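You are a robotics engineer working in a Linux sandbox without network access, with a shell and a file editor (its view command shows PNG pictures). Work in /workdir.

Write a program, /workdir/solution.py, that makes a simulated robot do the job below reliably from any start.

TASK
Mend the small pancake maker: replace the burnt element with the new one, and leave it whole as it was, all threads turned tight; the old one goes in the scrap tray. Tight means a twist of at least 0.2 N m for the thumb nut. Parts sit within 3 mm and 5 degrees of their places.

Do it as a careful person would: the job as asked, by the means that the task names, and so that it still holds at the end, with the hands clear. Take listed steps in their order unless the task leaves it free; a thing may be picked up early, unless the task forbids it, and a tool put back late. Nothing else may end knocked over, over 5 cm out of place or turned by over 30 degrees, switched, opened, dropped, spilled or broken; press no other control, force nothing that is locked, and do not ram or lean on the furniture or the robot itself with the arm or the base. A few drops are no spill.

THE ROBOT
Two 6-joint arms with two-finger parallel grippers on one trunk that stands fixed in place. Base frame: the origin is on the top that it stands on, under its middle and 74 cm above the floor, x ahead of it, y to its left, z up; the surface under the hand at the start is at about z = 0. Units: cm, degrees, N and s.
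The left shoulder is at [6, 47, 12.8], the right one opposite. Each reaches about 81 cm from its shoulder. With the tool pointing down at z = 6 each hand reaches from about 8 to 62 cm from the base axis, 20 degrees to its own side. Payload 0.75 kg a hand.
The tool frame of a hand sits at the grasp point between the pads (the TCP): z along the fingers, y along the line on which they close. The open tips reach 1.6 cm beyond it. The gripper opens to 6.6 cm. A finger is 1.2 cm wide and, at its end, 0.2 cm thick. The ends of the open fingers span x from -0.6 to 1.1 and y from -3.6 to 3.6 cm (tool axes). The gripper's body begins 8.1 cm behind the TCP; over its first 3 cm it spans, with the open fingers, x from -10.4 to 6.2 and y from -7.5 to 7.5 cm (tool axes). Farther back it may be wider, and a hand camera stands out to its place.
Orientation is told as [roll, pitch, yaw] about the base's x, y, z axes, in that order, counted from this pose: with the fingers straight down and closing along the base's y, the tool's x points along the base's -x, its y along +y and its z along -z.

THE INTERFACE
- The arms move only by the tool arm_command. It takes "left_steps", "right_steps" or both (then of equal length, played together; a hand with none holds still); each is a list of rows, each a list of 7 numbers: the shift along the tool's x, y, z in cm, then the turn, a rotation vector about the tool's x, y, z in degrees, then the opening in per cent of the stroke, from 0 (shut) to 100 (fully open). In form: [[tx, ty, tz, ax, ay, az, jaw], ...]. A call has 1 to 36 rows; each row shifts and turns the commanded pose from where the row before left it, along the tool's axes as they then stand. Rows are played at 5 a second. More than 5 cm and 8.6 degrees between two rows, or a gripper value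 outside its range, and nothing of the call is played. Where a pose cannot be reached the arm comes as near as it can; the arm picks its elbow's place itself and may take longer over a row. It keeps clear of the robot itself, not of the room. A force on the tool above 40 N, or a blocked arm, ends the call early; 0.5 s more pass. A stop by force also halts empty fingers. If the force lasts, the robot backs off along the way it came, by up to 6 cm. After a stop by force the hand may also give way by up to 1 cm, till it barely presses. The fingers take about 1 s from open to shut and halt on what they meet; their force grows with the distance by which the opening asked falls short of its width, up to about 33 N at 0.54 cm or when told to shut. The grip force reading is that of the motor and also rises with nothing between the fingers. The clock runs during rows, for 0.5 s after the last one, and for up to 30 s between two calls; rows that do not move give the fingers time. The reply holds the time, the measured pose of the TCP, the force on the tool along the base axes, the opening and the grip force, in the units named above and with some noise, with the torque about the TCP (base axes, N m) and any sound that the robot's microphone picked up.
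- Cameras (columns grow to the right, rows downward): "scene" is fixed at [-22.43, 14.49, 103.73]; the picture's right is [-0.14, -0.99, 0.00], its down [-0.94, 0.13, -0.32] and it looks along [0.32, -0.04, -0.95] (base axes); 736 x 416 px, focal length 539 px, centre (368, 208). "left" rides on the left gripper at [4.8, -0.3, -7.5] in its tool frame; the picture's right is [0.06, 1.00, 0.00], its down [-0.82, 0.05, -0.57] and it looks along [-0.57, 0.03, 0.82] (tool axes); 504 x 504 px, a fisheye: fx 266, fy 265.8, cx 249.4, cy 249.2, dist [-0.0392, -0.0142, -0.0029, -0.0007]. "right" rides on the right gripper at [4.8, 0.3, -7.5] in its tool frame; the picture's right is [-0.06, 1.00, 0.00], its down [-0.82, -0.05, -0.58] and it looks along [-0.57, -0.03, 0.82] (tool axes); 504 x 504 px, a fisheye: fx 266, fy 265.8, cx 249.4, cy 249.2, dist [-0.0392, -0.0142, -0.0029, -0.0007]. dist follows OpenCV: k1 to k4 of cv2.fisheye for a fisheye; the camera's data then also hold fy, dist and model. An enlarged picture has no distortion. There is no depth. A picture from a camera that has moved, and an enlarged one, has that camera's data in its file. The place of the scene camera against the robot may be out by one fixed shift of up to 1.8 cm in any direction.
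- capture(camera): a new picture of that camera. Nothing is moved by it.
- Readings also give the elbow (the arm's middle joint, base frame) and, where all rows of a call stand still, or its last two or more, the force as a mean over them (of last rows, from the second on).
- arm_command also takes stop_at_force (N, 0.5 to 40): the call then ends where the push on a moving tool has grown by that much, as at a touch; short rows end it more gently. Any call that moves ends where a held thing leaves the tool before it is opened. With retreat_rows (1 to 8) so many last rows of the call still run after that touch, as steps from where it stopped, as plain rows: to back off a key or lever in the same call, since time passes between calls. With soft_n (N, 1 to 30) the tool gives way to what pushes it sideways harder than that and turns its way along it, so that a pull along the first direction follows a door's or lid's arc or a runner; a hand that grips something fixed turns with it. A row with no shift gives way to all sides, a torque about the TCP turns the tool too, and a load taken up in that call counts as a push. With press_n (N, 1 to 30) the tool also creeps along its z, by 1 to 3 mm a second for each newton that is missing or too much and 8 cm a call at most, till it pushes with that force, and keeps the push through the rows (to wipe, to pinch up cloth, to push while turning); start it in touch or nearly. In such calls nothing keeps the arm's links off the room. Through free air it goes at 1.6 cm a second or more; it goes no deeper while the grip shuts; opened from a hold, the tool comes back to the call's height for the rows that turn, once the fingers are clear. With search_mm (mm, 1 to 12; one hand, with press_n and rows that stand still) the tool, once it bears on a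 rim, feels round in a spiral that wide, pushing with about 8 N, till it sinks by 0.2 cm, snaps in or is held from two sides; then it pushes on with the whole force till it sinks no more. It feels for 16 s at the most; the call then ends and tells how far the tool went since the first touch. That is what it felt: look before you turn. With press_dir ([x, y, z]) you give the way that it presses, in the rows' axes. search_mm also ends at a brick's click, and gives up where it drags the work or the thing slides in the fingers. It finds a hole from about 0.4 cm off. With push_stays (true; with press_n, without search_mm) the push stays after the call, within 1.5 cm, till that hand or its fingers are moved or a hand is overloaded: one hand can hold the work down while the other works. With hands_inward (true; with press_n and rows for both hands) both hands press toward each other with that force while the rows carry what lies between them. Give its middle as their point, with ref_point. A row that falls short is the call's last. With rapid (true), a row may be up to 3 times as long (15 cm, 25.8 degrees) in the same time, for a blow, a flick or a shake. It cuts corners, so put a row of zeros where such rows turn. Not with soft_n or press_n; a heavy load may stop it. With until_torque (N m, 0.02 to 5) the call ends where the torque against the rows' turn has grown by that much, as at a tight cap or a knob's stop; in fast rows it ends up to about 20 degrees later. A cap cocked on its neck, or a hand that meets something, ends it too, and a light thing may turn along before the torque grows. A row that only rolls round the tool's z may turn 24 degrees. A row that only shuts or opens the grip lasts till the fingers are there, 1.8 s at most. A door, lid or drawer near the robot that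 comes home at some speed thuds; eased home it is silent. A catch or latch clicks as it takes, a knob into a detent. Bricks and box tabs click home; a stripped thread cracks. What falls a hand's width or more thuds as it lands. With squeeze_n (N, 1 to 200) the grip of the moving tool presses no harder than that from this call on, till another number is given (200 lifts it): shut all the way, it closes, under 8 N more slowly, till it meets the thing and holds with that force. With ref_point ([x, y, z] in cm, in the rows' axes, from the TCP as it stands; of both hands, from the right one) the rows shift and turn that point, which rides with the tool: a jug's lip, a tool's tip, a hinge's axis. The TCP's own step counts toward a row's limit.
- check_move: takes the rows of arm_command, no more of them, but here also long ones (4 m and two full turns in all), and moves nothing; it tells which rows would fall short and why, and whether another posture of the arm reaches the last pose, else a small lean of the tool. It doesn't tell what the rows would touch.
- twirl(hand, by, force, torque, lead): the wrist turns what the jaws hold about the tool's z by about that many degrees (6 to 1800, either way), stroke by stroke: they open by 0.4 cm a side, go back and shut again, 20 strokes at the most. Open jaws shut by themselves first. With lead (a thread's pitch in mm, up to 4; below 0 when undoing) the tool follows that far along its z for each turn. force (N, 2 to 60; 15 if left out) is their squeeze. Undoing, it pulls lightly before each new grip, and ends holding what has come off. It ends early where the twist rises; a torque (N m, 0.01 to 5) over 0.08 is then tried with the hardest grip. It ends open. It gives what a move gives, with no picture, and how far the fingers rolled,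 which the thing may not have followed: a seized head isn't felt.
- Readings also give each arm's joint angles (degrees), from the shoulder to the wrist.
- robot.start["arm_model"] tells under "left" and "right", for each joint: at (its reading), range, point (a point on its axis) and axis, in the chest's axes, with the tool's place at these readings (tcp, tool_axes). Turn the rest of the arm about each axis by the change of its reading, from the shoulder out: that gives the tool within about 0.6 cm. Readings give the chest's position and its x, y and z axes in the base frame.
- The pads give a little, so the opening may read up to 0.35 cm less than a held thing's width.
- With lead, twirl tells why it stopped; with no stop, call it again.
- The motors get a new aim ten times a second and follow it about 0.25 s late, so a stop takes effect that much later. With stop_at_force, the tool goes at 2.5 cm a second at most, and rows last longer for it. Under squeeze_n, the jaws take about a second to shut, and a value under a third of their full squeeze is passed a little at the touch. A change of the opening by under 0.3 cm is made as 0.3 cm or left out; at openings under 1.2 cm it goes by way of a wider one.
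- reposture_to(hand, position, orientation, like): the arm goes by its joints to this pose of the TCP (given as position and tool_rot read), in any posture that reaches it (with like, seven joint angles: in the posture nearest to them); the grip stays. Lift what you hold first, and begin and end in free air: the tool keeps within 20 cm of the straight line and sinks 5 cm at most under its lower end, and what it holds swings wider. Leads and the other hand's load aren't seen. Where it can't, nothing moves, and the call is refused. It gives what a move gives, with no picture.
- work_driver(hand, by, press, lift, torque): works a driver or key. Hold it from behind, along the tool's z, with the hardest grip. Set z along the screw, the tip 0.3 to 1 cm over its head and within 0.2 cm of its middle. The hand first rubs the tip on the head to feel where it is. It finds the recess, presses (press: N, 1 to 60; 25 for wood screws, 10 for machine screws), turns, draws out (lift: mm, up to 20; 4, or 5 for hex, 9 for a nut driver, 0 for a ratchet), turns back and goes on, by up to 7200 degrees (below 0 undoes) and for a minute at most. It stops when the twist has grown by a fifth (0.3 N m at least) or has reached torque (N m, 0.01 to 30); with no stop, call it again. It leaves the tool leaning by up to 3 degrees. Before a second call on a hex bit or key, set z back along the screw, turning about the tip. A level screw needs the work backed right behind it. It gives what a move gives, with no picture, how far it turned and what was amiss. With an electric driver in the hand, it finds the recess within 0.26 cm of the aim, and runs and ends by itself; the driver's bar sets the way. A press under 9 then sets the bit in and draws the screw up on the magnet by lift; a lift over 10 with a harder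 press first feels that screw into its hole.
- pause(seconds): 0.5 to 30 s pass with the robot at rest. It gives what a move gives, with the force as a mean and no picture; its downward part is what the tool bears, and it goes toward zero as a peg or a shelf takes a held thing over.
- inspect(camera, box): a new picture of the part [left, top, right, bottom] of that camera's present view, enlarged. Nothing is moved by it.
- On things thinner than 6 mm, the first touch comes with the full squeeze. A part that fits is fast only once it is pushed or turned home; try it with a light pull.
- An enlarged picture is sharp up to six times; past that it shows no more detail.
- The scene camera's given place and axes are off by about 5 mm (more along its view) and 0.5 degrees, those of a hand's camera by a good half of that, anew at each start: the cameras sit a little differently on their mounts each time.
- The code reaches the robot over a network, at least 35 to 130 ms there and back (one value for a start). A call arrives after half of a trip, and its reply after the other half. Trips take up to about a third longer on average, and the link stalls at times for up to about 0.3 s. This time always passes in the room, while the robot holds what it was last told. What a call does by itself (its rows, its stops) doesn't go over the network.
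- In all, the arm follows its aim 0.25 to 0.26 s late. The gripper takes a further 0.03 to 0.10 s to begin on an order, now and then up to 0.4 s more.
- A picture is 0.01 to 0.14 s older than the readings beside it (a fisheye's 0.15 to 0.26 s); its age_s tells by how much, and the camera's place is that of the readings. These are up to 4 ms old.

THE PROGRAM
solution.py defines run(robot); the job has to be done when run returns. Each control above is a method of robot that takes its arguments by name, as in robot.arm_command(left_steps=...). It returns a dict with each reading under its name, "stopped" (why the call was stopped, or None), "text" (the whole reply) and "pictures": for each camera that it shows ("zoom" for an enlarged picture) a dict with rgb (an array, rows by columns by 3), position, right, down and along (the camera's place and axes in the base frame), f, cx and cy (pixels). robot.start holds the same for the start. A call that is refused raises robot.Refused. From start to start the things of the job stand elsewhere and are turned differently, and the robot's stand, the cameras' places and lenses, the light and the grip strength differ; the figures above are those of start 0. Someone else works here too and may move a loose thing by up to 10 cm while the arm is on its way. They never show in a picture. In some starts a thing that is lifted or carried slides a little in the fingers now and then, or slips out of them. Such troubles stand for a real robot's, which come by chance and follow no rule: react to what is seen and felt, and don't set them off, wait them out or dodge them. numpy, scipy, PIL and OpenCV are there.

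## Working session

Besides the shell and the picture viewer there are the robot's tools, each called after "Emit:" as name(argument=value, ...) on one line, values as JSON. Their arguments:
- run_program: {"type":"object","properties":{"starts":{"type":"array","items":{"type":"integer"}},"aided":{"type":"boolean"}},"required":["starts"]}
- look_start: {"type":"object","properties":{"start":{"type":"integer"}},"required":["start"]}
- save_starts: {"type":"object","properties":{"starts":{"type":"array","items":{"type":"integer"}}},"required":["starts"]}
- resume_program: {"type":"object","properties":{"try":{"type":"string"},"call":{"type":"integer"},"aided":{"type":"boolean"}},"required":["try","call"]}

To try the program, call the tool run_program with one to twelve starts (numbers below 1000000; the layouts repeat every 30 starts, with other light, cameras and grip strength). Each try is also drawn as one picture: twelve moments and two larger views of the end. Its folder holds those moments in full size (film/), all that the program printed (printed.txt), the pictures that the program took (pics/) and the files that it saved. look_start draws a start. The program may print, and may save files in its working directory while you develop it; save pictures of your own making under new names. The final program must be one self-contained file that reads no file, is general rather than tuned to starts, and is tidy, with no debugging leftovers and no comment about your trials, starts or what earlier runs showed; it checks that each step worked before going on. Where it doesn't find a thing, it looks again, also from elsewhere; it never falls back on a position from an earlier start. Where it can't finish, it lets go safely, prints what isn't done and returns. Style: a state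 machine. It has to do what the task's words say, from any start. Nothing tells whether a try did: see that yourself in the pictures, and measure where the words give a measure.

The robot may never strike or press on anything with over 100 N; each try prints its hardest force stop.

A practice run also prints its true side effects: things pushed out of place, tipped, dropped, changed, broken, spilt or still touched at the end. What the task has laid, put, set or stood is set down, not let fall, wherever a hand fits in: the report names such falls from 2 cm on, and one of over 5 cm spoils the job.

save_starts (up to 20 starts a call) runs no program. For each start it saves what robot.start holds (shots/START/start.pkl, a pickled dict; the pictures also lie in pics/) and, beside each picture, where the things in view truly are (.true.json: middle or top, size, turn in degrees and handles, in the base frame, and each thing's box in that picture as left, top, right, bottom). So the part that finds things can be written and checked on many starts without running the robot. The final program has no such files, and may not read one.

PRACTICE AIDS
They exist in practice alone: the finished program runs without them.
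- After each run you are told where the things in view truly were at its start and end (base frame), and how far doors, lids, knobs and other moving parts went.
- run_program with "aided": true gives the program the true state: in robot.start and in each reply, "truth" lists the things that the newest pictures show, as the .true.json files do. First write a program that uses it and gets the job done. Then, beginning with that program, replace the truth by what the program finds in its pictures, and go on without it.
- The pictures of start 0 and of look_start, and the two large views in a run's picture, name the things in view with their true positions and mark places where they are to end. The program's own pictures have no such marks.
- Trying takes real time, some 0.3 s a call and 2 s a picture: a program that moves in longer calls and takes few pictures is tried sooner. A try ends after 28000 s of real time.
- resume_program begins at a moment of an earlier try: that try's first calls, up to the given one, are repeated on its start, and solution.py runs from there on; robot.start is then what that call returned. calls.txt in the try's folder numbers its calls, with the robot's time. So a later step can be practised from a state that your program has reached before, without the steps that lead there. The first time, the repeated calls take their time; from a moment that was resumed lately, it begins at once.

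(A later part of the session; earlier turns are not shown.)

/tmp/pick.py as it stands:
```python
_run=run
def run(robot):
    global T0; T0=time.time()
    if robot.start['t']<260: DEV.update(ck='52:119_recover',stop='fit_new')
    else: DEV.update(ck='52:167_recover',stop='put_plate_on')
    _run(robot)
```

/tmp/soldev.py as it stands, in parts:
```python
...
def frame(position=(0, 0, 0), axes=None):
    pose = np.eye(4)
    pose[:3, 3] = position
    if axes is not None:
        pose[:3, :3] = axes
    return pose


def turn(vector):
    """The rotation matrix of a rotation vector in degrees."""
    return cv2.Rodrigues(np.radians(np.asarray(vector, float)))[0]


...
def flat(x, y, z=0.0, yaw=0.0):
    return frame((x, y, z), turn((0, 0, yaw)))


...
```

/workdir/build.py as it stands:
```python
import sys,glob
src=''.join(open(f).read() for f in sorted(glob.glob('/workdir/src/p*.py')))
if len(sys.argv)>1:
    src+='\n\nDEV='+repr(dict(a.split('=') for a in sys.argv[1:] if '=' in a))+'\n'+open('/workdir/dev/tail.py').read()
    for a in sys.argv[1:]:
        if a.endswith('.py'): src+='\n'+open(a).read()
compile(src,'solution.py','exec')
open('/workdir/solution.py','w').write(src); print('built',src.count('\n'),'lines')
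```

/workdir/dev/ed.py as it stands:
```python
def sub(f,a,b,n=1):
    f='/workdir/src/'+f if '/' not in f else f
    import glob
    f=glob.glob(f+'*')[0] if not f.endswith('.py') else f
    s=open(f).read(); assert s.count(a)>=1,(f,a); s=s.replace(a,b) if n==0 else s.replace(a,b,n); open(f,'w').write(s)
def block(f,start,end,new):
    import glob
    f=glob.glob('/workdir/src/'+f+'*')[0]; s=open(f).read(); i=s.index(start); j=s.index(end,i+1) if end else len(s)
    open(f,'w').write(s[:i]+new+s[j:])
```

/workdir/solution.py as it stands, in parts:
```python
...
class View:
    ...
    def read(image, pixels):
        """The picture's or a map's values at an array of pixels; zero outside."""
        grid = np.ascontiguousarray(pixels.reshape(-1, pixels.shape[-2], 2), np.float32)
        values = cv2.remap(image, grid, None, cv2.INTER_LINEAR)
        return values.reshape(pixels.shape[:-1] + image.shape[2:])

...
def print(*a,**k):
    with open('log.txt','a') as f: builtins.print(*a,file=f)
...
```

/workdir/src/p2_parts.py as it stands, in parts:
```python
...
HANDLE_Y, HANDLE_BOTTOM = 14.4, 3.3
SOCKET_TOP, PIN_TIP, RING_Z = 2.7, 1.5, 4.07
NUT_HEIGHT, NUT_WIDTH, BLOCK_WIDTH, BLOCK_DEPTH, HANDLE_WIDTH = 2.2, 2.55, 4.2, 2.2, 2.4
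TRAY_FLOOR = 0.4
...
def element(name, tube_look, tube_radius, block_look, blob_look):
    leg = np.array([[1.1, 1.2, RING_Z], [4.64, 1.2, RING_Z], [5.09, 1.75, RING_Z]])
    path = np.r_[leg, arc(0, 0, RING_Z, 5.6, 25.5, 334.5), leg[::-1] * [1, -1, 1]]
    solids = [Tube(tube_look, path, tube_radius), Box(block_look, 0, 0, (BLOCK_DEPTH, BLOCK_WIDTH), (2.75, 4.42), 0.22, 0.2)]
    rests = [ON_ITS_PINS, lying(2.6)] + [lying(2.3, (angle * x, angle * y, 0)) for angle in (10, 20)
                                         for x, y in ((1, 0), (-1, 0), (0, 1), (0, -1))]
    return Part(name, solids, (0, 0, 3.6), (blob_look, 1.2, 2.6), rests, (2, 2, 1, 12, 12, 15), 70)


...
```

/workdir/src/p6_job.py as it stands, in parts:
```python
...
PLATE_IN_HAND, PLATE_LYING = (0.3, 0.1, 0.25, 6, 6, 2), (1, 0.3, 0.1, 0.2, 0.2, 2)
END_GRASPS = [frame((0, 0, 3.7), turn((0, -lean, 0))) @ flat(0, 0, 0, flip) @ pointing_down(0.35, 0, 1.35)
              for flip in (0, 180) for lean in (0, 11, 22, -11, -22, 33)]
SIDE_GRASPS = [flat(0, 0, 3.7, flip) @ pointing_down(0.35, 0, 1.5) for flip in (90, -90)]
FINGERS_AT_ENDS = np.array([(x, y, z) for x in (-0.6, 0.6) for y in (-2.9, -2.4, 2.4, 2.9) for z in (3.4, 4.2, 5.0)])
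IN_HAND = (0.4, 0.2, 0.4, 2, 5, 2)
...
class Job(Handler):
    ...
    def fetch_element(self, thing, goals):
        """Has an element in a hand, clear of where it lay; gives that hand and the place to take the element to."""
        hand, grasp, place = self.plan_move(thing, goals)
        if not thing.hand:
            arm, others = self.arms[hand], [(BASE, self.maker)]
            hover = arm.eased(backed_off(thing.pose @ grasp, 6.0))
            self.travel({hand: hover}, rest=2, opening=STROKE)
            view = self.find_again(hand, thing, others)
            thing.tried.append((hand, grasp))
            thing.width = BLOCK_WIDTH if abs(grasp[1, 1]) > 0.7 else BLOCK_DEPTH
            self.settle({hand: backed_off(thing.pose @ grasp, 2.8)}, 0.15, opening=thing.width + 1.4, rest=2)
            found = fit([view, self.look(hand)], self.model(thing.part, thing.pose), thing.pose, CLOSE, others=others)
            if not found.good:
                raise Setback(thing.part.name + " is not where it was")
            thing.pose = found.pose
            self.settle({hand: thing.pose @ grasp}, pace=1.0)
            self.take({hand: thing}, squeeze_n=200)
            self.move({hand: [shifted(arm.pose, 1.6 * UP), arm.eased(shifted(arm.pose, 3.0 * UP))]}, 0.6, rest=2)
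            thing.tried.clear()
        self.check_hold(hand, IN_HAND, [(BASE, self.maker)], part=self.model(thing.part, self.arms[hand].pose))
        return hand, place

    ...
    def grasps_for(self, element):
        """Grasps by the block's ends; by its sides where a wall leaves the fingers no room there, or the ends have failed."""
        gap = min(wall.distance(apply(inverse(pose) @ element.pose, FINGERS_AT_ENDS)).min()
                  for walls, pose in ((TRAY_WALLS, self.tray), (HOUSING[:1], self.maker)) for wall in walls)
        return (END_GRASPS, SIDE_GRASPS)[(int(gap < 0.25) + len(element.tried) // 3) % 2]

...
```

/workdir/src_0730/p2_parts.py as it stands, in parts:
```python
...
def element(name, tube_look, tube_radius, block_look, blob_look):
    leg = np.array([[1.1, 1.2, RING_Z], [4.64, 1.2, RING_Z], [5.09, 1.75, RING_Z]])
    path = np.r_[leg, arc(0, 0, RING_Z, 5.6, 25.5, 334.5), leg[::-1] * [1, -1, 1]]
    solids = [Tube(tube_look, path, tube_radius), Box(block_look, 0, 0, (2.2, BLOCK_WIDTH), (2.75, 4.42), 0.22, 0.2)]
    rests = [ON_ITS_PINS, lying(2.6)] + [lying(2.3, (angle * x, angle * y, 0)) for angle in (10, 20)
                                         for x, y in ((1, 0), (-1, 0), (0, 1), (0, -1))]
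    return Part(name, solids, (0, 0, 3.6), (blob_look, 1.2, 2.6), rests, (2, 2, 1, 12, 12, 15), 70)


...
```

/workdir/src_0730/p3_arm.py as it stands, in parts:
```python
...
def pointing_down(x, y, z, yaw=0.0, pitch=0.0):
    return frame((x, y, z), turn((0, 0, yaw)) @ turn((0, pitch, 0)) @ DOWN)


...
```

```bash
cd /workdir; for d in runs/055_*; do echo "# $d"; grep -v -E "TRUE (well|thumb|small)|BAD" $d/log.txt | cut -c1-150 | head -70; done
```

```text
# runs/055_start13
resumed /workdir/runs/052_start13/ck_167_recover.pkl
== recover at call 167 t 318 real 0
      TRUE new element [23.1, 9.0, 3.3] yaw -90.0 tilt 13 
      TRUE burnt element [36.9, -16.9, 1.9] yaw 1.0 tilt 22 
      TRUE scrap tray [37.0, -16.5, 1.8] yaw -90.0 tilt 0 
   (172) fit NEW_INSIDE: [22.4   9.26  0.25 -4.29  1.99 -2.16] mid [22.53  9.53  3.84] share 0.76 n 193
   (172) fit NEW_INSIDE: [22.17  9.09  0.25 -6.17  5.1  -1.22] mid [22.49  9.47  3.82] share 0.80 n 224
   (172) fit NEW_INSIDE: [22.18  9.1   0.21 -6.22  5.   -1.21] mid [22.49  9.48  3.77] share 0.81 n 227
   (172) search NEW: none
== fit_new at call 172 t 324 real 12
plan left [0.35 0.   5.05 0.   0.   0.  ] [25.9  11.23  0.    0.    0.   -0.94]
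   (174) fit NEW_INSIDE: [21.96  8.89  0.2  -8.87 11.51 -1.65] mid [22.68  9.43  3.68] share 0.88 n 222
   (176) fit NEW_INSIDE: [21.93  8.81  0.28 -9.59 11.96 -1.69] mid [22.68  9.4   3.76] share 0.82 n 395
   (180) fit NEW_INSIDE: [22.18  8.99  3.01 -7.81  9.52 -2.39] mid [22.78  9.46  6.53] share 0.81 n 150
== plug_in at call 180 t 338 real 36
   (182) fit BASE: [25.97 11.51 -0.02  0.09  0.37 -0.03] mid [26.   11.51  4.46] share 0.94 n 179
   (182) fit NEW_INSIDE: [25.58 11.07  3.23  0.11  1.62 -0.55] mid [25.68 11.06  6.83] share 0.60 n 111
   (184) fit BASE: [25.99 11.54 -0.01  0.05  0.3  -0.01] mid [26.01 11.53  4.47] share 0.89 n 160
   (184) fit NEW_INSIDE: [26.01 11.74  2.17  0.77  1.89  0.88] mid [26.13 11.7   5.76] share 0.66 n 120
   (186) fit BASE: [25.99 11.52 -0.    0.    0.38 -0.02] mid [26.02 11.52  4.48] share 0.88 n 139
   (186) fit NEW_INSIDE: [25.93 11.57  1.66  0.37  0.86  0.38] mid [25.98 11.55  5.26] share 0.71 n 129
down (1.0, 0.6) True [-0.06 -0.01  0.56 -0.05 -0.18  0.14] [-0.8  0.   0.9]
down (0.3,) True [-0.05 -0.01  0.4  -0.17  0.23  0.03] [-0.7 -0.5  0.5]
== press_home at call 192 t 353 real 69
   (194) fit BASE: [25.96 11.55 -0.02 -0.07  0.27 -0.  ] mid [25.98 11.55  4.46] share 0.88 n 219
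   (194) fit NEW_INSIDE: [25.93 11.56  0.22  0.04 -0.09 -0.13] mid [25.92 11.56  3.82] share 0.70 n 167
   [200 365.0] arm_command 5 {} l:[26.74, 10.77, 5.9] F[-3.9, 5.4, 25.9] M[0.55, 0.26, 0.01] o2.16  ['heard: snap']
pressed press_home heard: snap [array([-3.9,  5.4, 25.9]), array([ 0.1, -1.3, -0.3])]
== press_home at call 200 t 365 real 93
   (202) fit BASE: [25.97 11.55 -0.01 -0.09  0.38  0.01] mid [26.   11.56  4.47] share 0.86 n 179
   (202) fit NEW_INSIDE: [25.95 11.53  0.08  0.01 -0.22 -0.23] mid [25.94 11.53  3.68] share 0.71 n 164
pressed put_plate_on heard: snap [array([ 0.3, -0.7, -2. ]), array([-0.2, -0.4,  0.1])]
== put_plate_on at call 203 t 369 real 99
END call 203 t 368.6 real 99
```

Emit:
resume_program(try="052_start0", call=119, aided=true)

```text
start 0: the program ran to its end; ended at 327 s after 59 calls; force stops 5, the hardest at 48 N; side effects: pm scrap is still touched; picture: runs/056_start0/film.png
truly, at the start (base frame, cm): well plate middle [27.0, 11.0, 4.2], turned -90.0 degrees; new element middle [0.6, -13.9, 1.5], turned -58.0 degrees; thumb nut middle [27.0, 21.4, 6.0], turned -90.0 degrees; thumb nut middle [27.0, 0.6, 6.0], turned -90.0 degrees; scrap tray top [37.0, -16.5, 0.4], turned -90.0 degrees; leaflet middle [51.4, 27.4, 13.3], turned -91.0 degrees; small pancake maker middle [26.8, 11.0, 2.9], turned -90.0 degrees; card insert middle [20.0, -16.0, 1.4], turned -90.0 degrees; scrap tray middle [37.0, -16.5, 1.8], turned -90.0 degrees
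truly, at the end (base frame, cm): well plate middle [12.6, 24.0, 0.9], turned -135.0 degrees; new element middle [0.6, -13.9, 1.5], turned -58.0 degrees; thumb nut middle [34.9, -1.0, 1.1], turned -24.0 degrees; burnt element middle [33.1, -11.4, 2.1], turned -128.0 degrees; scrap tray top [38.4, -17.1, 0.4], turned -90.0 degrees; scrap tray middle [38.4, -17.1, 1.8], turned -90.0 degrees; card insert middle [20.0, -16.0, 1.4], turned -90.0 degrees; small pancake maker middle [26.5, 11.1, 2.9], turned -90.0 degrees; leaflet middle [51.4, 27.4, 13.3], turned -91.0 degrees
END 178
```

```bash
cd /workdir; for d in runs/056_*; do echo "# $d"; grep -v -E "TRUE (well|thumb|small|new)" $d/log.txt | cut -c1-150 | head -50; done; python3 build.py; python3 -m pyflakes solution.py 2>&1 | head; python3 - <<'E'
import re,collections
s=open('/workdir/solution.py').read()
c=collections.Counter(re.findall(r'[A-Za-z_]\w*',s))
names=set(re.findall(r'def (\w+)',s))|set(re.findall(r'\b([A-Z][A-Z_]{2,})\b',s))|set(re.findall(r'self\.(\w+)',s))
print([n for n in names if c[n]<2], max(len(l) for l in s.split('\n')))
print([l for l in s.split('\n') if 'print' in l or 'open(' in l or ('#' in l and '----' not in l)])
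E
```

```text
# runs/056_start0
resumed /workdir/runs/052_start0/ck_119_recover.pkl
== recover at call 119 t 227 real 0
      TRUE burnt element [31.7, -10.9, 2.1] yaw -128.0 tilt 29 
      TRUE scrap tray [36.9, -16.5, 1.8] yaw -90.0 tilt 0 
   (124) search OLD: none
   (126) search OLD: [ 32.49 -12.25  -0.67 -13.46 -25.48 -37.46] mid [ 31.32 -11.01   2.5 ] share 0.93 n 265
== scrap_old at call 126 t 240 real 26
plan right [ 0.    0.35  5.2   0.    0.   90.  ] [ 38.3  -16.78  -0.96 -34.32   0.04 176.55]
   (128) fit OLD: [ 32.82 -12.24  -0.47 -13.36 -26.57 -36.62] mid [ 31.59 -10.99   2.67] share 0.92 n 238
   (130) fit OLD: [ 32.8  -12.26  -0.46 -13.52 -26.48 -36.74] mid [ 31.57 -11.     2.68] share 0.89 n 426
   [132 251.3] arm_command 5 {} r:[31.2, -8.53, 6.13] F[-0.6, -1.5, 6.1] M[0.14, 0.12, 0.04] o3.54 stopped in row 5 (right hand): the force on the too
scrap_old: a move was stopped: stopped in row 5 (right hand): the force on the tool passed its limit at 44 N (the readings are from after the stop); t
== recover at call 132 t 251 real 46
      TRUE burnt element [31.9, -10.8, 2.1] yaw -128.0 tilt 29 
      TRUE scrap tray [37.2, -16.4, 1.8] yaw -90.0 tilt 0 
== scrap_old at call 135 t 254 real 55
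plan right [ 0.    0.35  5.2   0.    0.   90.  ] [ 38.3  -16.78  -0.96 -34.32   0.04 176.55]
   (137) fit OLD: [ 32.99 -12.01  -0.48 -13.34 -26.4  -36.43] mid [ 31.76 -10.77   2.67] share 0.89 n 237
   (139) fit OLD: [ 32.97 -12.02  -0.46 -13.39 -26.41 -36.51] mid [ 31.74 -10.77   2.68] share 0.89 n 429
   [141 263.2] arm_command 5 {} r:[31.51, -8.39, 5.87] F[-0.5, -0.9, 2.0] M[0.13, 0.07, 0.08] o3.57 stopped in row 5 (right hand): the force on the to
scrap_old: a move was stopped: stopped in row 5 (right hand): the force on the tool passed its limit at 43 N (the readings are from after the stop); t
== recover at call 141 t 263 real 72
      TRUE burnt element [32.1, -10.4, 2.1] yaw -128.0 tilt 29 
      TRUE scrap tray [37.4, -16.1, 1.8] yaw -90.0 tilt 0 
== scrap_old at call 144 t 266 real 77
plan left [  0.    -0.35   5.2    0.     0.   -90.  ] [12.05 -0.95 -1.36 -8.64 20.85 44.43]
   (147) fit OLD: [ 32.73 -11.74  -0.46 -12.93 -26.1  -35.96] mid [ 31.5  -10.53   2.7 ] share 0.86 n 224
   (151) fit OLD: [ 32.72 -11.75  -0.45 -12.78 -25.73 -35.97] mid [ 31.51 -10.55   2.72] share 0.87 n 414
   [155 285.7] arm_command 5 {} l:[30.79, -10.81, 6.07] F[-0.1, -2.1, 5.3] M[0.15, 0.02, 0.02] o3.54 stopped in row 5 (left hand): the force on the to
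scrap_old: a move was stopped: stopped in row 5 (left hand): the force on the tool passed its limit at 41 N (the readings are from after the stop); th
== recover at call 155 t 286 real 107
      TRUE burnt element [32.8, -11.6, 2.1] yaw -128.0 tilt 29 
      TRUE scrap tray [38.1, -17.3, 1.8] yaw -90.0 tilt 0 
== scrap_old at call 158 t 289 real 113
plan right [0.35 0.   5.05 0.   0.   0.  ] [ 38.3  -16.78  -0.96 -34.32   0.04 176.55]
   (161) fit OLD: [ 33.39 -12.84  -0.49 -12.93 -25.81 -36.31] mid [ 32.18 -11.63   2.67] share 0.82 n 208
   (164) fit OLD: [ 33.35 -12.83  -0.45 -12.84 -25.72 -36.25] mid [ 32.14 -11.63   2.72] share 0.81 n 395
   [167 307.2] arm_command 4 {} r:[32.03, -9.94, 5.45] F[-1.0, -1.1, 4.7] M[0.02, 0.14, -0.01] o5.58 stopped in row 4 (right hand): the force on the t
scrap_old: a move was stopped: stopped in row 4 (right hand): the force on the tool passed its limit at 48 N (the readings are from after the stop); t
== recover at call 167 t 307 real 140
      TRUE burnt element [32.6, -11.3, 2.1] yaw -128.0 tilt 29 
      TRUE scrap tray [37.9, -17.0, 1.8] yaw -91.0 tilt 0 
== scrap_old at call 170 t 310 real 145
plan right [ -0.35   0.     5.05   0.     0.   180.  ] [ 38.3  -16.78  -0.96 -34.32   0.04 176.55]
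   (172) fit OLD: [ 33.26 -12.79  -0.68 -12.58 -26.18 -35.19] mid [ 32.02 -11.6    2.48] share 0.84 n 220
   (175) fit OLD: [ 33.24 -12.79  -0.65 -12.45 -26.17 -35.2 ] mid [ 32.   -11.61   2.51] share 0.82 n 410
   [178 326.8] arm_command 4 {} r:[31.84, -9.54, 5.13] F[-0.1, -0.8, 5.5] M[-0.07, 0.1, -0.02] o5.61 stopped in row 4 (right hand): the force on the t
scrap_old: a move was stopped: stopped in row 4 (right hand): the force on the tool passed its limit at 44 N (the readings are from after the stop); t
== recover at call 178 t 327 real 172
TIME GUARD
built 1921 lines
python3.13: No module named pyflakes
['INTER_LINEAR', 'MORPH_OPEN', 'MORPH_CLOSE', 'swing', 'PIN_TIP'] 146
["# One finger's outline as its camera sees it, in the tool's axes with the jaws shut: back edge, tip, inner edge.", '# Each is modelled where it sits in the whole maker: z from the table, studs along y, the front panel toward -x.', '                print(f"{state}: {trouble}")', '            print("Not done: " + ", ".join(list(STAGES)[reached:]) + ".")', '        print("The pancake maker is mended.")']
```

```bash
cd /workdir && grep -n "swing\|PIN_TIP" src/*.py | cut -c1-140; grep -n -A3 "def holds" src/p3_arm.py; cat > /tmp/e.py <<'E'
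exec(open('/workdir/dev/ed.py').read())
sub('p2','NUT_HEIGHT, NUT_WIDTH, BLOCK_WIDTH, BLOCK_DEPTH, HANDLE_WIDTH = 2.2, 2.55, 4.2, 2.2, 2.4','NUT_HEIGHT, NUT_WIDTH, BLOCK_WIDTH, LEGS_WIDTH, HANDLE_WIDTH = 2.2, 2.55, 4.2, 2.95, 2.4')
sub('p2','(BLOCK_DEPTH, BLOCK_WIDTH), (2.75','(2.2, BLOCK_WIDTH), (2.75')
sub('p2','SOCKET_TOP, PIN_TIP, RING_Z = 2.7, 1.5, 4.07','SOCKET_TOP, RING_Z = 2.7, 4.07')
sub('p6','''END_GRASPS = [frame((0, 0, 3.7), turn((0, -lean, 0))) @ flat(0, 0, 0, flip) @ pointing_down(0.35, 0, 1.35)
              for flip in (0, 180) for lean in (0, 11, 22, -11, -22, 33)]
SIDE_GRASPS = [flat(0, 0, 3.7, flip) @ pointing_down(0.35, 0, 1.5) for flip in (90, -90)]
''','''END_GRASPS, LEG_GRASPS = ([frame(point, turn((0, -lean, 0))) @ flat(0, 0, 0, flip) @ pointing_down(0.35, 0, height)
                           for flip in (0, 180) for lean in (0, 11, 22, -11, -22, 33)]
                          for point, height in (((0, 0, 3.7), 1.35), ((2.8, 0, RING_Z), 0.85)))
''')
sub('p6','''"""Grasps by the block's ends; by its sides where a wall leaves the fingers no room there, or the ends have failed."""''','''"""Grasps by the block's ends; by the two legs where a wall leaves the fingers no room there, or the ends have failed."""''')
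sub('p6','(END_GRASPS, SIDE_GRASPS)','(END_GRASPS, LEG_GRASPS)')
sub('p6','BLOCK_WIDTH if abs(grasp[1, 1]) > 0.7 else BLOCK_DEPTH','BLOCK_WIDTH if any(grasp is end for end in END_GRASPS) else LEGS_WIDTH')
E
python3 /tmp/e.py; python3 build.py rec=2 real=100 draw=0 /tmp/pick.py
```

```text
src/p0_head.py:77:def swing(start, end):
src/p2_parts.py:9:SOCKET_TOP, PIN_TIP, RING_Z = 2.7, 1.5, 4.07
172:    def holds(self, width):
173-        return self.jaw == 0 and width - 0.75 < self.opening < width + 0.45
174-
175-
built 2058 lines
```

Emit:
resume_program(try="052_start0", call=119, aided=true)

```text
start 0: the program ran to its end; ended at 276 s after 29 calls; force stops 0; side effects: none; picture: runs/057_start0/film.png
truly, at the start (base frame, cm): well plate middle [27.0, 11.0, 4.2], turned -90.0 degrees; new element middle [0.6, -13.9, 1.5], turned -58.0 degrees; thumb nut middle [27.0, 21.4, 6.0], turned -90.0 degrees; thumb nut middle [27.0, 0.6, 6.0], turned -90.0 degrees; scrap tray top [37.0, -16.5, 0.4], turned -90.0 degrees; leaflet middle [51.4, 27.4, 13.3], turned -91.0 degrees; small pancake maker middle [26.8, 11.0, 2.9], turned -90.0 degrees; card insert middle [20.0, -16.0, 1.4], turned -90.0 degrees; scrap tray middle [37.0, -16.5, 1.8], turned -90.0 degrees
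truly, at the end (base frame, cm): well plate middle [12.6, 24.0, 0.9], turned -135.0 degrees; new element middle [0.6, -13.9, 1.5], turned -58.0 degrees; thumb nut middle [30.3, 40.0, 1.1], turned 23.0 degrees; thumb nut middle [34.9, -1.0, 1.1], turned -24.0 degrees; burnt element middle [37.6, -16.9, 1.9], turned 88.0 degrees; scrap tray top [36.7, -16.9, 0.4], turned -89.0 degrees; scrap tray middle [36.7, -16.9, 1.8], turned -89.0 degrees; card insert middle [20.0, -16.0, 1.4], turned -90.0 degrees; small pancake maker middle [26.5, 11.1, 2.9], turned -90.0 degrees; leaflet middle [51.4, 27.4, 13.3], turned -91.0 degrees
END 148
```

```bash
cd /workdir; for d in runs/057_*; do echo "# $d"; grep -v -E "TRUE (well|thumb|small|new)" $d/log.txt | cut -c1-150 | head -50; done; python3 build.py
```

```text
# runs/057_start0
resumed /workdir/runs/052_start0/ck_119_recover.pkl
== recover at call 119 t 227 real 0
      TRUE burnt element [31.7, -10.9, 2.1] yaw -128.0 tilt 29 
      TRUE scrap tray [36.9, -16.5, 1.8] yaw -90.0 tilt 0 
   (124) search OLD: none
   (126) search OLD: [ 32.48 -12.26  -0.61 -13.29 -25.74 -37.1 ] mid [ 31.29 -11.02   2.56] share 0.90 n 258
== scrap_old at call 126 t 240 real 21
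plan right [3.15 0.   4.92 0.   0.   0.  ] [ 38.3  -16.78  -0.96 -34.32   0.04 176.55]
   (128) fit OLD: [ 32.55 -12.4   -0.43 -12.56 -24.02 -36.99] mid [ 31.43 -11.23   2.79] share 0.83 n 237
   (133) fit OLD: [ 32.52 -12.42  -0.42 -12.73 -24.1  -37.09] mid [ 31.41 -11.24   2.79] share 0.81 n 447
   (140) fit OLD: [ 32.42 -12.36   2.47 -12.17 -27.28 -36.69] mid [ 31.12 -11.16   5.6 ] share 0.91 n 199
   (142) fit TRAY: [  36.18  -16.61   -0.08   -0.2    -0.15 -179.63] mid [ 36.18 -16.61   1.92] share 1.00 n 68
   (144) fit OLD: [  38.2   -16.82    0.2    34.83    0.03 -176.56] mid [ 36.83 -16.82   3.53] share 0.88 n 193
   (148) fit OLD: [ 37.64 -16.98  -0.94 -33.17   0.11 174.93] mid [ 36.33 -16.95   2.41] share 0.94 n 254
== scrap_old at call 148 t 276 real 84
== fit_new at call 148 t 276 real 84
END call 148 t 276.2 real 84
built 1921 lines
```

```bash
cd /workdir && sed -n 74,84p src/p0_head.py && python3 - <<'E'
import re
p='/workdir/src/p0_head.py'; s=open(p).read()
s2=re.sub(r'\n\ndef swing\(start, end\):\n(?:    .*\n)+','',s)
assert s2!=s; open(p,'w').write(s2)
E
tail -8 src/p0_head.py; python3 build.py && python3 -c "import solution; print(solution.run)" && cp solution.py /workdir/solution_0758.py.bak
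```

```text
    return (angle + period / 2) % period - period / 2


def swing(start, end):
    """The smallest rotation that takes one direction to another."""
    axis = np.cross(start, end)
    return turn(unit(axis) * math.degrees(math.atan2(length(axis), np.dot(start, end))))


def ramp(values, low, high):
    return np.clip((values - low) / (high - low), 0, 1)


def wrap(angle, period=360.0):
    return (angle + period / 2) % period - period / 2


def ramp(values, low, high):
    return np.clip((values - low) / (high - low), 0, 1)
built 1915 lines
<function run at 0x7f2fb30693a0>
```

Emit:
run_program(starts=[300,302,303,304,305,307,308,311,314,319,322,325])

```text
start 300: the program ran to its end; ended at 484 s after 263 calls; force stops 0; side effects: none; picture: runs/058_start300/film.png
truly, at the start (base frame, cm): well plate middle [27.0, 11.0, 4.2], turned -90.0 degrees; new element middle [0.6, -13.9, 1.5], turned -58.0 degrees; thumb nut middle [27.0, 21.4, 6.0], turned -90.0 degrees; thumb nut middle [27.0, 0.6, 6.0], turned -90.0 degrees; scrap tray top [37.0, -16.5, 0.4], turned -90.0 degrees; leaflet middle [51.4, 27.4, 13.3], turned -91.0 degrees; scrap tray middle [37.0, -16.5, 1.8], turned -90.0 degrees; small pancake maker middle [26.8, 11.0, 2.9], turned -90.0 degrees; card insert middle [20.0, -16.0, 1.4], turned -90.0 degrees
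truly, at the end (base frame, cm): well plate middle [26.7, 11.0, 4.2], turned -91.0 degrees; thumb nut middle [26.9, 21.5, 6.0], turned -9.0 degrees; thumb nut middle [26.3, 0.7, 6.0], turned -49.0 degrees; burnt element middle [37.7, -16.6, 1.9], turned 91.0 degrees; scrap tray top [37.0, -16.5, 0.4], turned -90.0 degrees; card insert middle [20.0, -16.0, 1.4], turned -90.0 degrees; small pancake maker middle [26.4, 11.1, 2.9], turned -91.0 degrees; scrap tray middle [37.0, -16.5, 1.8], turned -90.0 degrees; leaflet middle [51.4, 27.4, 13.3], turned -91.0 degrees
The pancake maker is mended.

start 302: the program ran to its end; ended at 501 s after 271 calls; force stops 0; side effects: none; picture: runs/058_start302/film.png
truly, at the start (base frame, cm): well plate middle [32.0, 6.0, 4.2], turned -90.0 degrees; new element middle [4.3, -21.6, 1.5], turned 81.0 degrees; thumb nut middle [32.0, 16.4, 6.0], turned -90.0 degrees; thumb nut middle [32.0, -4.4, 6.0], turned -90.0 degrees; scrap tray top [42.0, -21.5, 0.4], turned -90.0 degrees; small pancake maker middle [31.8, 6.0, 2.9], turned -90.0 degrees; scrap tray middle [42.0, -21.5, 1.8], turned -90.0 degrees; leaflet middle [53.8, 17.6, 13.3], turned -92.0 degrees; card insert middle [12.6, -17.8, 1.4], turned -96.0 degrees
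truly, at the end (base frame, cm): well plate middle [31.6, 5.9, 4.2], turned -90.0 degrees; thumb nut middle [31.6, 16.3, 6.0], turned -13.0 degrees; thumb nut middle [31.6, -4.5, 6.0], turned -7.0 degrees; burnt element middle [41.4, -21.6, 1.9], turned -90.0 degrees; card insert middle [12.6, -17.8, 1.4], turned -96.0 degrees; small pancake maker middle [31.4, 5.9, 2.9], turned -90.0 degrees; scrap tray middle [42.0, -21.5, 1.8], turned -90.0 degrees; leaflet middle [53.8, 17.6, 13.3], turned -92.0 degrees
scrap_old: the fingers did not close on the burnt element as they should
scrap_old: the fingers did not close on the burnt element as they should
set_nuts_on: a nut does not stand where it did
The pancake maker is mended.

start 303: the program ran to its end; ended at 429 s after 239 calls; force stops 0; side effects: none; picture: runs/058_start303/film.png
truly, at the start (base frame, cm): well plate middle [32.0, -4.0, 4.2], turned -90.0 degrees; new element middle [11.1, -28.5, 1.5], turned 171.0 degrees; thumb nut middle [32.0, 6.4, 6.0], turned -90.0 degrees; thumb nut middle [32.0, -14.4, 6.0], turned -90.0 degrees; scrap tray top [42.0, -31.5, 0.4], turned -90.0 degrees; small pancake maker middle [31.8, -4.0, 2.9], turned -90.0 degrees; scrap tray middle [42.0, -31.5, 1.8], turned -90.0 degrees; leaflet middle [58.5, 12.5, 13.3], turned -100.0 degrees; card insert middle [13.1, -19.1, 1.4], turned -61.0 degrees
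truly, at the end (base frame, cm): well plate middle [31.8, -4.2, 4.2], turned -89.0 degrees; thumb nut middle [31.5, 6.3, 6.0], turned -11.0 degrees; thumb nut middle [31.9, -14.5, 6.0], turned -8.0 degrees; burnt element middle [41.7, -31.4, 1.9], turned -90.0 degrees; scrap tray top [42.0, -31.5, 0.4], turned -90.0 degrees; card insert middle [13.1, -19.1, 1.4], turned -61.0 degrees; scrap tray middle [42.0, -31.5, 1.8], turned -90.0 degrees; small pancake maker middle [31.5, -4.1, 2.9], turned -89.0 degrees; leaflet middle [58.5, 12.5, 13.3], turned -100.0 degrees
The pancake maker is mended.

start 304: the program ran to its end; ended at 432 s after 231 calls; force stops 0; side effects: none; picture: runs/058_start304/film.png
truly, at the start (base frame, cm): well plate middle [32.0, 6.0, 4.2], turned -90.0 degrees; new element middle [7.6, -18.4, 1.5], turned 153.0 degrees; thumb nut middle [32.0, 16.4, 6.0], turned -90.0 degrees; thumb nut middle [32.0, -4.4, 6.0], turned -90.0 degrees; scrap tray top [42.0, -21.5, 0.4], turned -90.0 degrees; small pancake maker middle [31.8, 6.0, 2.9], turned -90.0 degrees; card insert middle [25.0, -21.0, 1.4], turned -90.0 degrees; scrap tray middle [42.0, -21.5, 1.8], turned -90.0 degrees; leaflet middle [61.5, 16.7, 13.3], turned -90.0 degrees
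truly, at the end (base frame, cm): well plate middle [31.3, 5.7, 4.2], turned -91.0 degrees; thumb nut middle [31.5, 16.2, 6.0], turned -9.0 degrees; thumb nut middle [31.2, -4.6, 6.0], turned -8.0 degrees; burnt element middle [42.1, -21.9, 1.9], turned 90.0 degrees; scrap tray top [42.0, -21.5, 0.4], turned -90.0 degrees; card insert middle [25.0, -21.0, 1.4], turned -90.0 degrees; small pancake maker middle [31.1, 5.8, 2.9], turned -91.0 degrees; scrap tray middle [42.0, -21.5, 1.8], turned -90.0 degrees; leaflet middle [61.5, 16.7, 13.3], turned -90.0 degrees
The pancake maker is mended.

start 305: the program ran to its end; ended at 474 s after 256 calls; force stops 0; side effects: none; picture: runs/058_start305/film.png
truly, at the start (base frame, cm): well plate middle [27.0, 6.0, 4.2], turned -90.0 degrees; new element middle [12.2, -23.4, 2.1], turned -73.0 degrees; thumb nut middle [27.0, 16.4, 6.0], turned -90.0 degrees; thumb nut middle [27.0, -4.4, 6.0], turned -90.0 degrees; scrap tray top [37.0, -21.5, 0.4], turned -90.0 degrees; scrap tray middle [37.0, -21.5, 1.8], turned -90.0 degrees; small pancake maker middle [26.8, 6.0, 2.9], turned -90.0 degrees; leaflet middle [51.9, 10.7, 13.3], turned -83.0 degrees; card insert middle [12.4, -23.4, 1.4], turned -73.0 degrees
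truly, at the end (base frame, cm): well plate middle [26.5, 6.0, 4.2], turned -92.0 degrees; thumb nut middle [26.8, 16.3, 6.0], turned -101.0 degrees; thumb nut middle [26.3, -4.5, 6.0], turned -3.0 degrees; burnt element middle [37.2, -21.9, 1.9], turned 89.0 degrees; scrap tray top [37.0, -21.5, 0.4], turned -90.0 degrees; card insert middle [12.4, -23.4, 1.4], turned -73.0 degrees; scrap tray middle [37.0, -21.5, 1.8], turned -90.0 degrees; small pancake maker middle [26.3, 5.9, 2.9], turned -91.0 degrees; leaflet middle [52.1, 10.6, 13.3], turned -83.0 degrees
set_nuts_on: a nut does not stand where it did
The pancake maker is mended.

start 307: the program ran to its end; ended at 630 s after 339 calls; force stops 0; side effects: none; picture: runs/058_start307/film.png
truly, at the start (base frame, cm): well plate middle [17.0, 6.0, 4.2], turned -90.0 degrees; new element middle [4.4, -23.1, 2.1], turned -105.0 degrees; thumb nut middle [17.0, 16.4, 6.0], turned -90.0 degrees; thumb nut middle [17.0, -4.4, 6.0], turned -90.0 degrees; scrap tray top [27.0, -21.5, 0.4], turned -90.0 degrees; leaflet middle [42.9, 18.4, 13.3], turned -103.0 degrees; scrap tray middle [27.0, -21.5, 1.8], turned -90.0 degrees; small pancake maker middle [16.8, 6.0, 2.9], turned -90.0 degrees; card insert middle [4.6, -23.2, 1.4], turned -105.0 degrees
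truly, at the end (base frame, cm): well plate middle [18.8, 10.4, 4.2], turned -67.0 degrees; thumb nut middle [14.6, 20.0, 6.0], turned -6.0 degrees; thumb nut middle [22.8, 0.8, 6.0], turned -62.0 degrees; burnt element middle [27.4, -21.3, 1.9], turned 89.0 degrees; scrap tray top [27.0, -21.5, 0.4], turned -90.0 degrees; scrap tray middle [27.0, -21.5, 1.8], turned -90.0 degrees; small pancake maker middle [18.5, 10.3, 2.9], turned -67.0 degrees; card insert middle [4.6, -23.1, 1.4], turned -105.0 degrees; leaflet middle [43.6, 19.0, 13.3], turned -102.0 degrees
take_plate_off: a move was stopped: stopped in row 16 (left hand): the held thing left the tool; the commanded pose is now the measured one
scrap_old: the burnt element is not where it was
plug_in: a move was stopped: stopped in row 6 (left hand): the arm was blocked (arm near the other arm); the commanded pose is now the measured one
plug_in: the maker has moved
put_plate_on: a move was stopped: stopped in row 20 (left hand): the held thing left the tool; the commanded pose is now the measured one
The pancake maker is mended.

start 308: the program ran to its end; ended at 474 s after 259 calls; force stops 0; side effects: none; picture: runs/058_start308/film.png
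truly, at the start (base frame, cm): well plate middle [27.0, 1.0, 4.2], turned -90.0 degrees; new element middle [16.5, -25.7, 2.1], turned -91.0 degrees; thumb nut middle [27.0, 11.4, 6.0], turned -90.0 degrees; thumb nut middle [27.0, -9.4, 6.0], turned -90.0 degrees; scrap tray top [37.0, -26.5, 0.4], turned -90.0 degrees; small pancake maker middle [26.8, 1.0, 2.9], turned -90.0 degrees; scrap tray middle [37.0, -26.5, 1.8], turned -90.0 degrees; card insert middle [16.8, -25.8, 1.4], turned -91.0 degrees; leaflet middle [52.1, 16.7, 13.3], turned -102.0 degrees
truly, at the end (base frame, cm): well plate middle [26.5, 1.0, 4.2], turned -90.0 degrees; thumb nut middle [26.5, 11.4, 6.0], turned -14.0 degrees; thumb nut middle [26.5, -9.4, 6.0], turned -14.0 degrees; burnt element middle [37.0, -26.5, 1.9], turned -90.0 degrees; card insert middle [16.8, -25.7, 1.4], turned -91.0 degrees; scrap tray middle [37.0, -26.5, 1.8], turned -90.0 degrees; small pancake maker middle [26.3, 1.0, 2.9], turned -90.0 degrees; leaflet middle [52.1, 16.7, 13.3], turned -102.0 degrees
The pancake maker is mended.

start 311: the program ran to its end; ended at 542 s after 279 calls; force stops 0; side effects: none; picture: runs/058_start311/film.png
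truly, at the start (base frame, cm): well plate middle [17.0, 11.0, 4.2], turned -90.0 degrees; new element middle [4.9, -22.9, 1.3], turned -23.0 degrees; thumb nut middle [17.0, 21.4, 6.0], turned -90.0 degrees; thumb nut middle [17.0, 0.6, 6.0], turned -90.0 degrees; scrap tray top [27.0, -16.5, 0.4], turned -90.0 degrees; leaflet middle [44.9, 24.8, 13.3], turned -92.0 degrees; scrap tray middle [27.0, -16.5, 1.8], turned -90.0 degrees; small pancake maker middle [16.8, 11.0, 2.9], turned -90.0 degrees; card insert middle [9.5, -14.5, 1.4], turned -85.0 degrees
truly, at the end (base frame, cm): well plate middle [16.4, 11.0, 4.2], turned -91.0 degrees; thumb nut middle [16.5, 21.5, 6.0], turned -52.0 degrees; thumb nut middle [16.2, 0.7, 6.0], turned -51.0 degrees; burnt element middle [27.5, -16.6, 1.9], turned 31.0 degrees; scrap tray top [27.0, -16.5, 0.4], turned -90.0 degrees; scrap tray middle [27.0, -16.5, 1.8], turned -90.0 degrees; small pancake maker middle [16.2, 11.1, 2.9], turned -91.0 degrees; card insert middle [9.5, -14.5, 1.4], turned -85.0 degrees; leaflet middle [44.9, 24.8, 13.3], turned -92.0 degrees
put_plate_on: a move was stopped: stopped in row 27 (left hand): the held thing left the tool; the commanded pose is now the measured one
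The pancake maker is mended.

start 314: the program ran to its end; ended at 499 s after 273 calls; force stops 0; side effects: none; picture: runs/058_start314/film.png
truly, at the start (base frame, cm): well plate middle [27.0, 11.0, 4.2], turned -90.0 degrees; new element middle [12.3, -22.8, 1.6], turned -134.0 degrees; thumb nut middle [27.0, 21.4, 6.0], turned -90.0 degrees; thumb nut middle [27.0, 0.6, 6.0], turned -90.0 degrees; scrap tray top [37.0, -16.5, 0.4], turned -90.0 degrees; scrap tray middle [37.0, -16.5, 1.8], turned -90.0 degrees; small pancake maker middle [26.8, 11.0, 2.9], turned -90.0 degrees; card insert middle [18.1, -15.1, 1.4], turned -118.0 degrees; leaflet middle [50.1, 23.8, 13.3], turned -84.0 degrees
truly, at the end (base frame, cm): well plate middle [26.7, 11.0, 4.2], turned -90.0 degrees; thumb nut middle [26.7, 21.5, 6.0], turned -10.0 degrees; thumb nut middle [26.7, 0.7, 6.0], turned -36.0 degrees; burnt element middle [37.5, -16.9, 1.9], turned 60.0 degrees; scrap tray top [37.0, -16.5, 0.4], turned -90.0 degrees; card insert middle [18.2, -15.1, 1.4], turned -118.0 degrees; small pancake maker middle [26.5, 11.1, 2.9], turned -90.0 degrees; scrap tray middle [37.0, -16.5, 1.8], turned -90.0 degrees; leaflet middle [50.1, 23.8, 13.3], turned -84.0 degrees
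The pancake maker is mended.

start 319: the program ran to its end; ended at 509 s after 272 calls; force stops 0; side effects: none; picture: runs/058_start319/film.png
truly, at the start (base frame, cm): well plate middle [17.0, 11.0, 4.2], turned -90.0 degrees; new element middle [-0.7, -15.5, 2.1], turned -95.0 degrees; thumb nut middle [17.0, 21.4, 6.0], turned -90.0 degrees; thumb nut middle [17.0, 0.6, 6.0], turned -90.0 degrees; scrap tray top [27.0, -16.5, 0.4], turned -90.0 degrees; leaflet middle [42.1, 26.8, 13.3], turned -94.0 degrees; scrap tray middle [27.0, -16.5, 1.8], turned -90.0 degrees; small pancake maker middle [16.8, 11.0, 2.9], turned -90.0 degrees; card insert middle [-0.5, -15.5, 1.4], turned -95.0 degrees
truly, at the end (base frame, cm): well plate middle [16.5, 10.9, 4.2], turned -92.0 degrees; thumb nut middle [16.8, 21.3, 6.0], turned -8.0 degrees; thumb nut middle [16.2, 0.6, 6.0], turned -53.0 degrees; burnt element middle [27.0, -16.9, 1.9], turned 0.0 degrees; scrap tray top [27.0, -16.5, 0.4], turned -90.0 degrees; scrap tray middle [27.0, -16.5, 1.8], turned -90.0 degrees; small pancake maker middle [16.3, 11.0, 2.9], turned -92.0 degrees; leaflet middle [42.1, 26.8, 13.3], turned -94.0 degrees; card insert middle [-0.5, -15.5, 1.4], turned -95.0 degrees
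The pancake maker is mended.

start 322: the program ran to its end; ended at 497 s after 273 calls; force stops 0; side effects: none; picture: runs/058_start322/film.png
truly, at the start (base frame, cm): well plate middle [27.0, 11.0, 4.2], turned -90.0 degrees; new element middle [16.2, -17.0, 2.1], turned -78.0 degrees; thumb nut middle [27.0, 21.4, 6.0], turned -90.0 degrees; thumb nut middle [27.0, 0.6, 6.0], turned -90.0 degrees; scrap tray top [37.0, -16.5, 0.4], turned -90.0 degrees; scrap tray middle [37.0, -16.5, 1.8], turned -90.0 degrees; small pancake maker middle [26.8, 11.0, 2.9], turned -90.0 degrees; leaflet middle [48.7, 28.1, 13.3], turned -88.0 degrees; card insert middle [16.4, -16.9, 1.4], turned -78.0 degrees
truly, at the end (base frame, cm): well plate middle [26.5, 11.2, 4.2], turned -92.0 degrees; thumb nut middle [26.8, 21.7, 6.0], turned -10.0 degrees; thumb nut middle [26.2, 0.9, 6.0], turned -49.0 degrees; burnt element middle [37.3, -16.6, 1.9], turned 91.0 degrees; scrap tray top [37.0, -16.5, 0.4], turned -90.0 degrees; card insert middle [16.5, -17.0, 1.4], turned -78.0 degrees; small pancake maker middle [26.3, 11.3, 2.9], turned -92.0 degrees; scrap tray middle [37.0, -16.5, 1.8], turned -90.0 degrees; leaflet middle [48.7, 28.1, 13.3], turned -88.0 degrees
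The pancake maker is mended.

start 325: the program ran to its end; ended at 496 s after 266 calls; force stops 0; side effects: none; picture: runs/058_start325/film.png
truly, at the start (base frame, cm): well plate middle [22.0, 6.0, 4.2], turned -90.0 degrees; new element middle [2.8, -15.2, 2.1], turned -98.0 degrees; thumb nut middle [22.0, 16.4, 6.0], turned -90.0 degrees; thumb nut middle [22.0, -4.4, 6.0], turned -90.0 degrees; scrap tray top [32.0, -21.5, 0.4], turned -90.0 degrees; leaflet middle [46.5, 10.8, 13.3], turned -88.0 degrees; small pancake maker middle [21.8, 6.0, 2.9], turned -90.0 degrees; scrap tray middle [32.0, -21.5, 1.8], turned -90.0 degrees; card insert middle [3.0, -15.2, 1.4], turned -98.0 degrees
truly, at the end (base frame, cm): well plate middle [21.8, 5.7, 4.2], turned -91.0 degrees; thumb nut middle [21.9, 16.2, 6.0], turned -10.0 degrees; thumb nut middle [21.7, -4.6, 6.0], turned -50.0 degrees; burnt element middle [32.4, -21.8, 1.9], turned 90.0 degrees; scrap tray top [32.0, -21.5, 0.4], turned -90.0 degrees; scrap tray middle [32.0, -21.5, 1.8], turned -90.0 degrees; card insert middle [3.0, -15.2, 1.4], turned -98.0 degrees; small pancake maker middle [21.6, 5.8, 2.9], turned -90.0 degrees; leaflet middle [46.5, 10.8, 13.3], turned -88.0 degrees
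take_plate_off: a move was stopped: stopped in row 21 (left hand): the held thing left the tool; the commanded pose is now the measured one
take_plate_off: the plate is not where it was
The pancake maker is mended.
```

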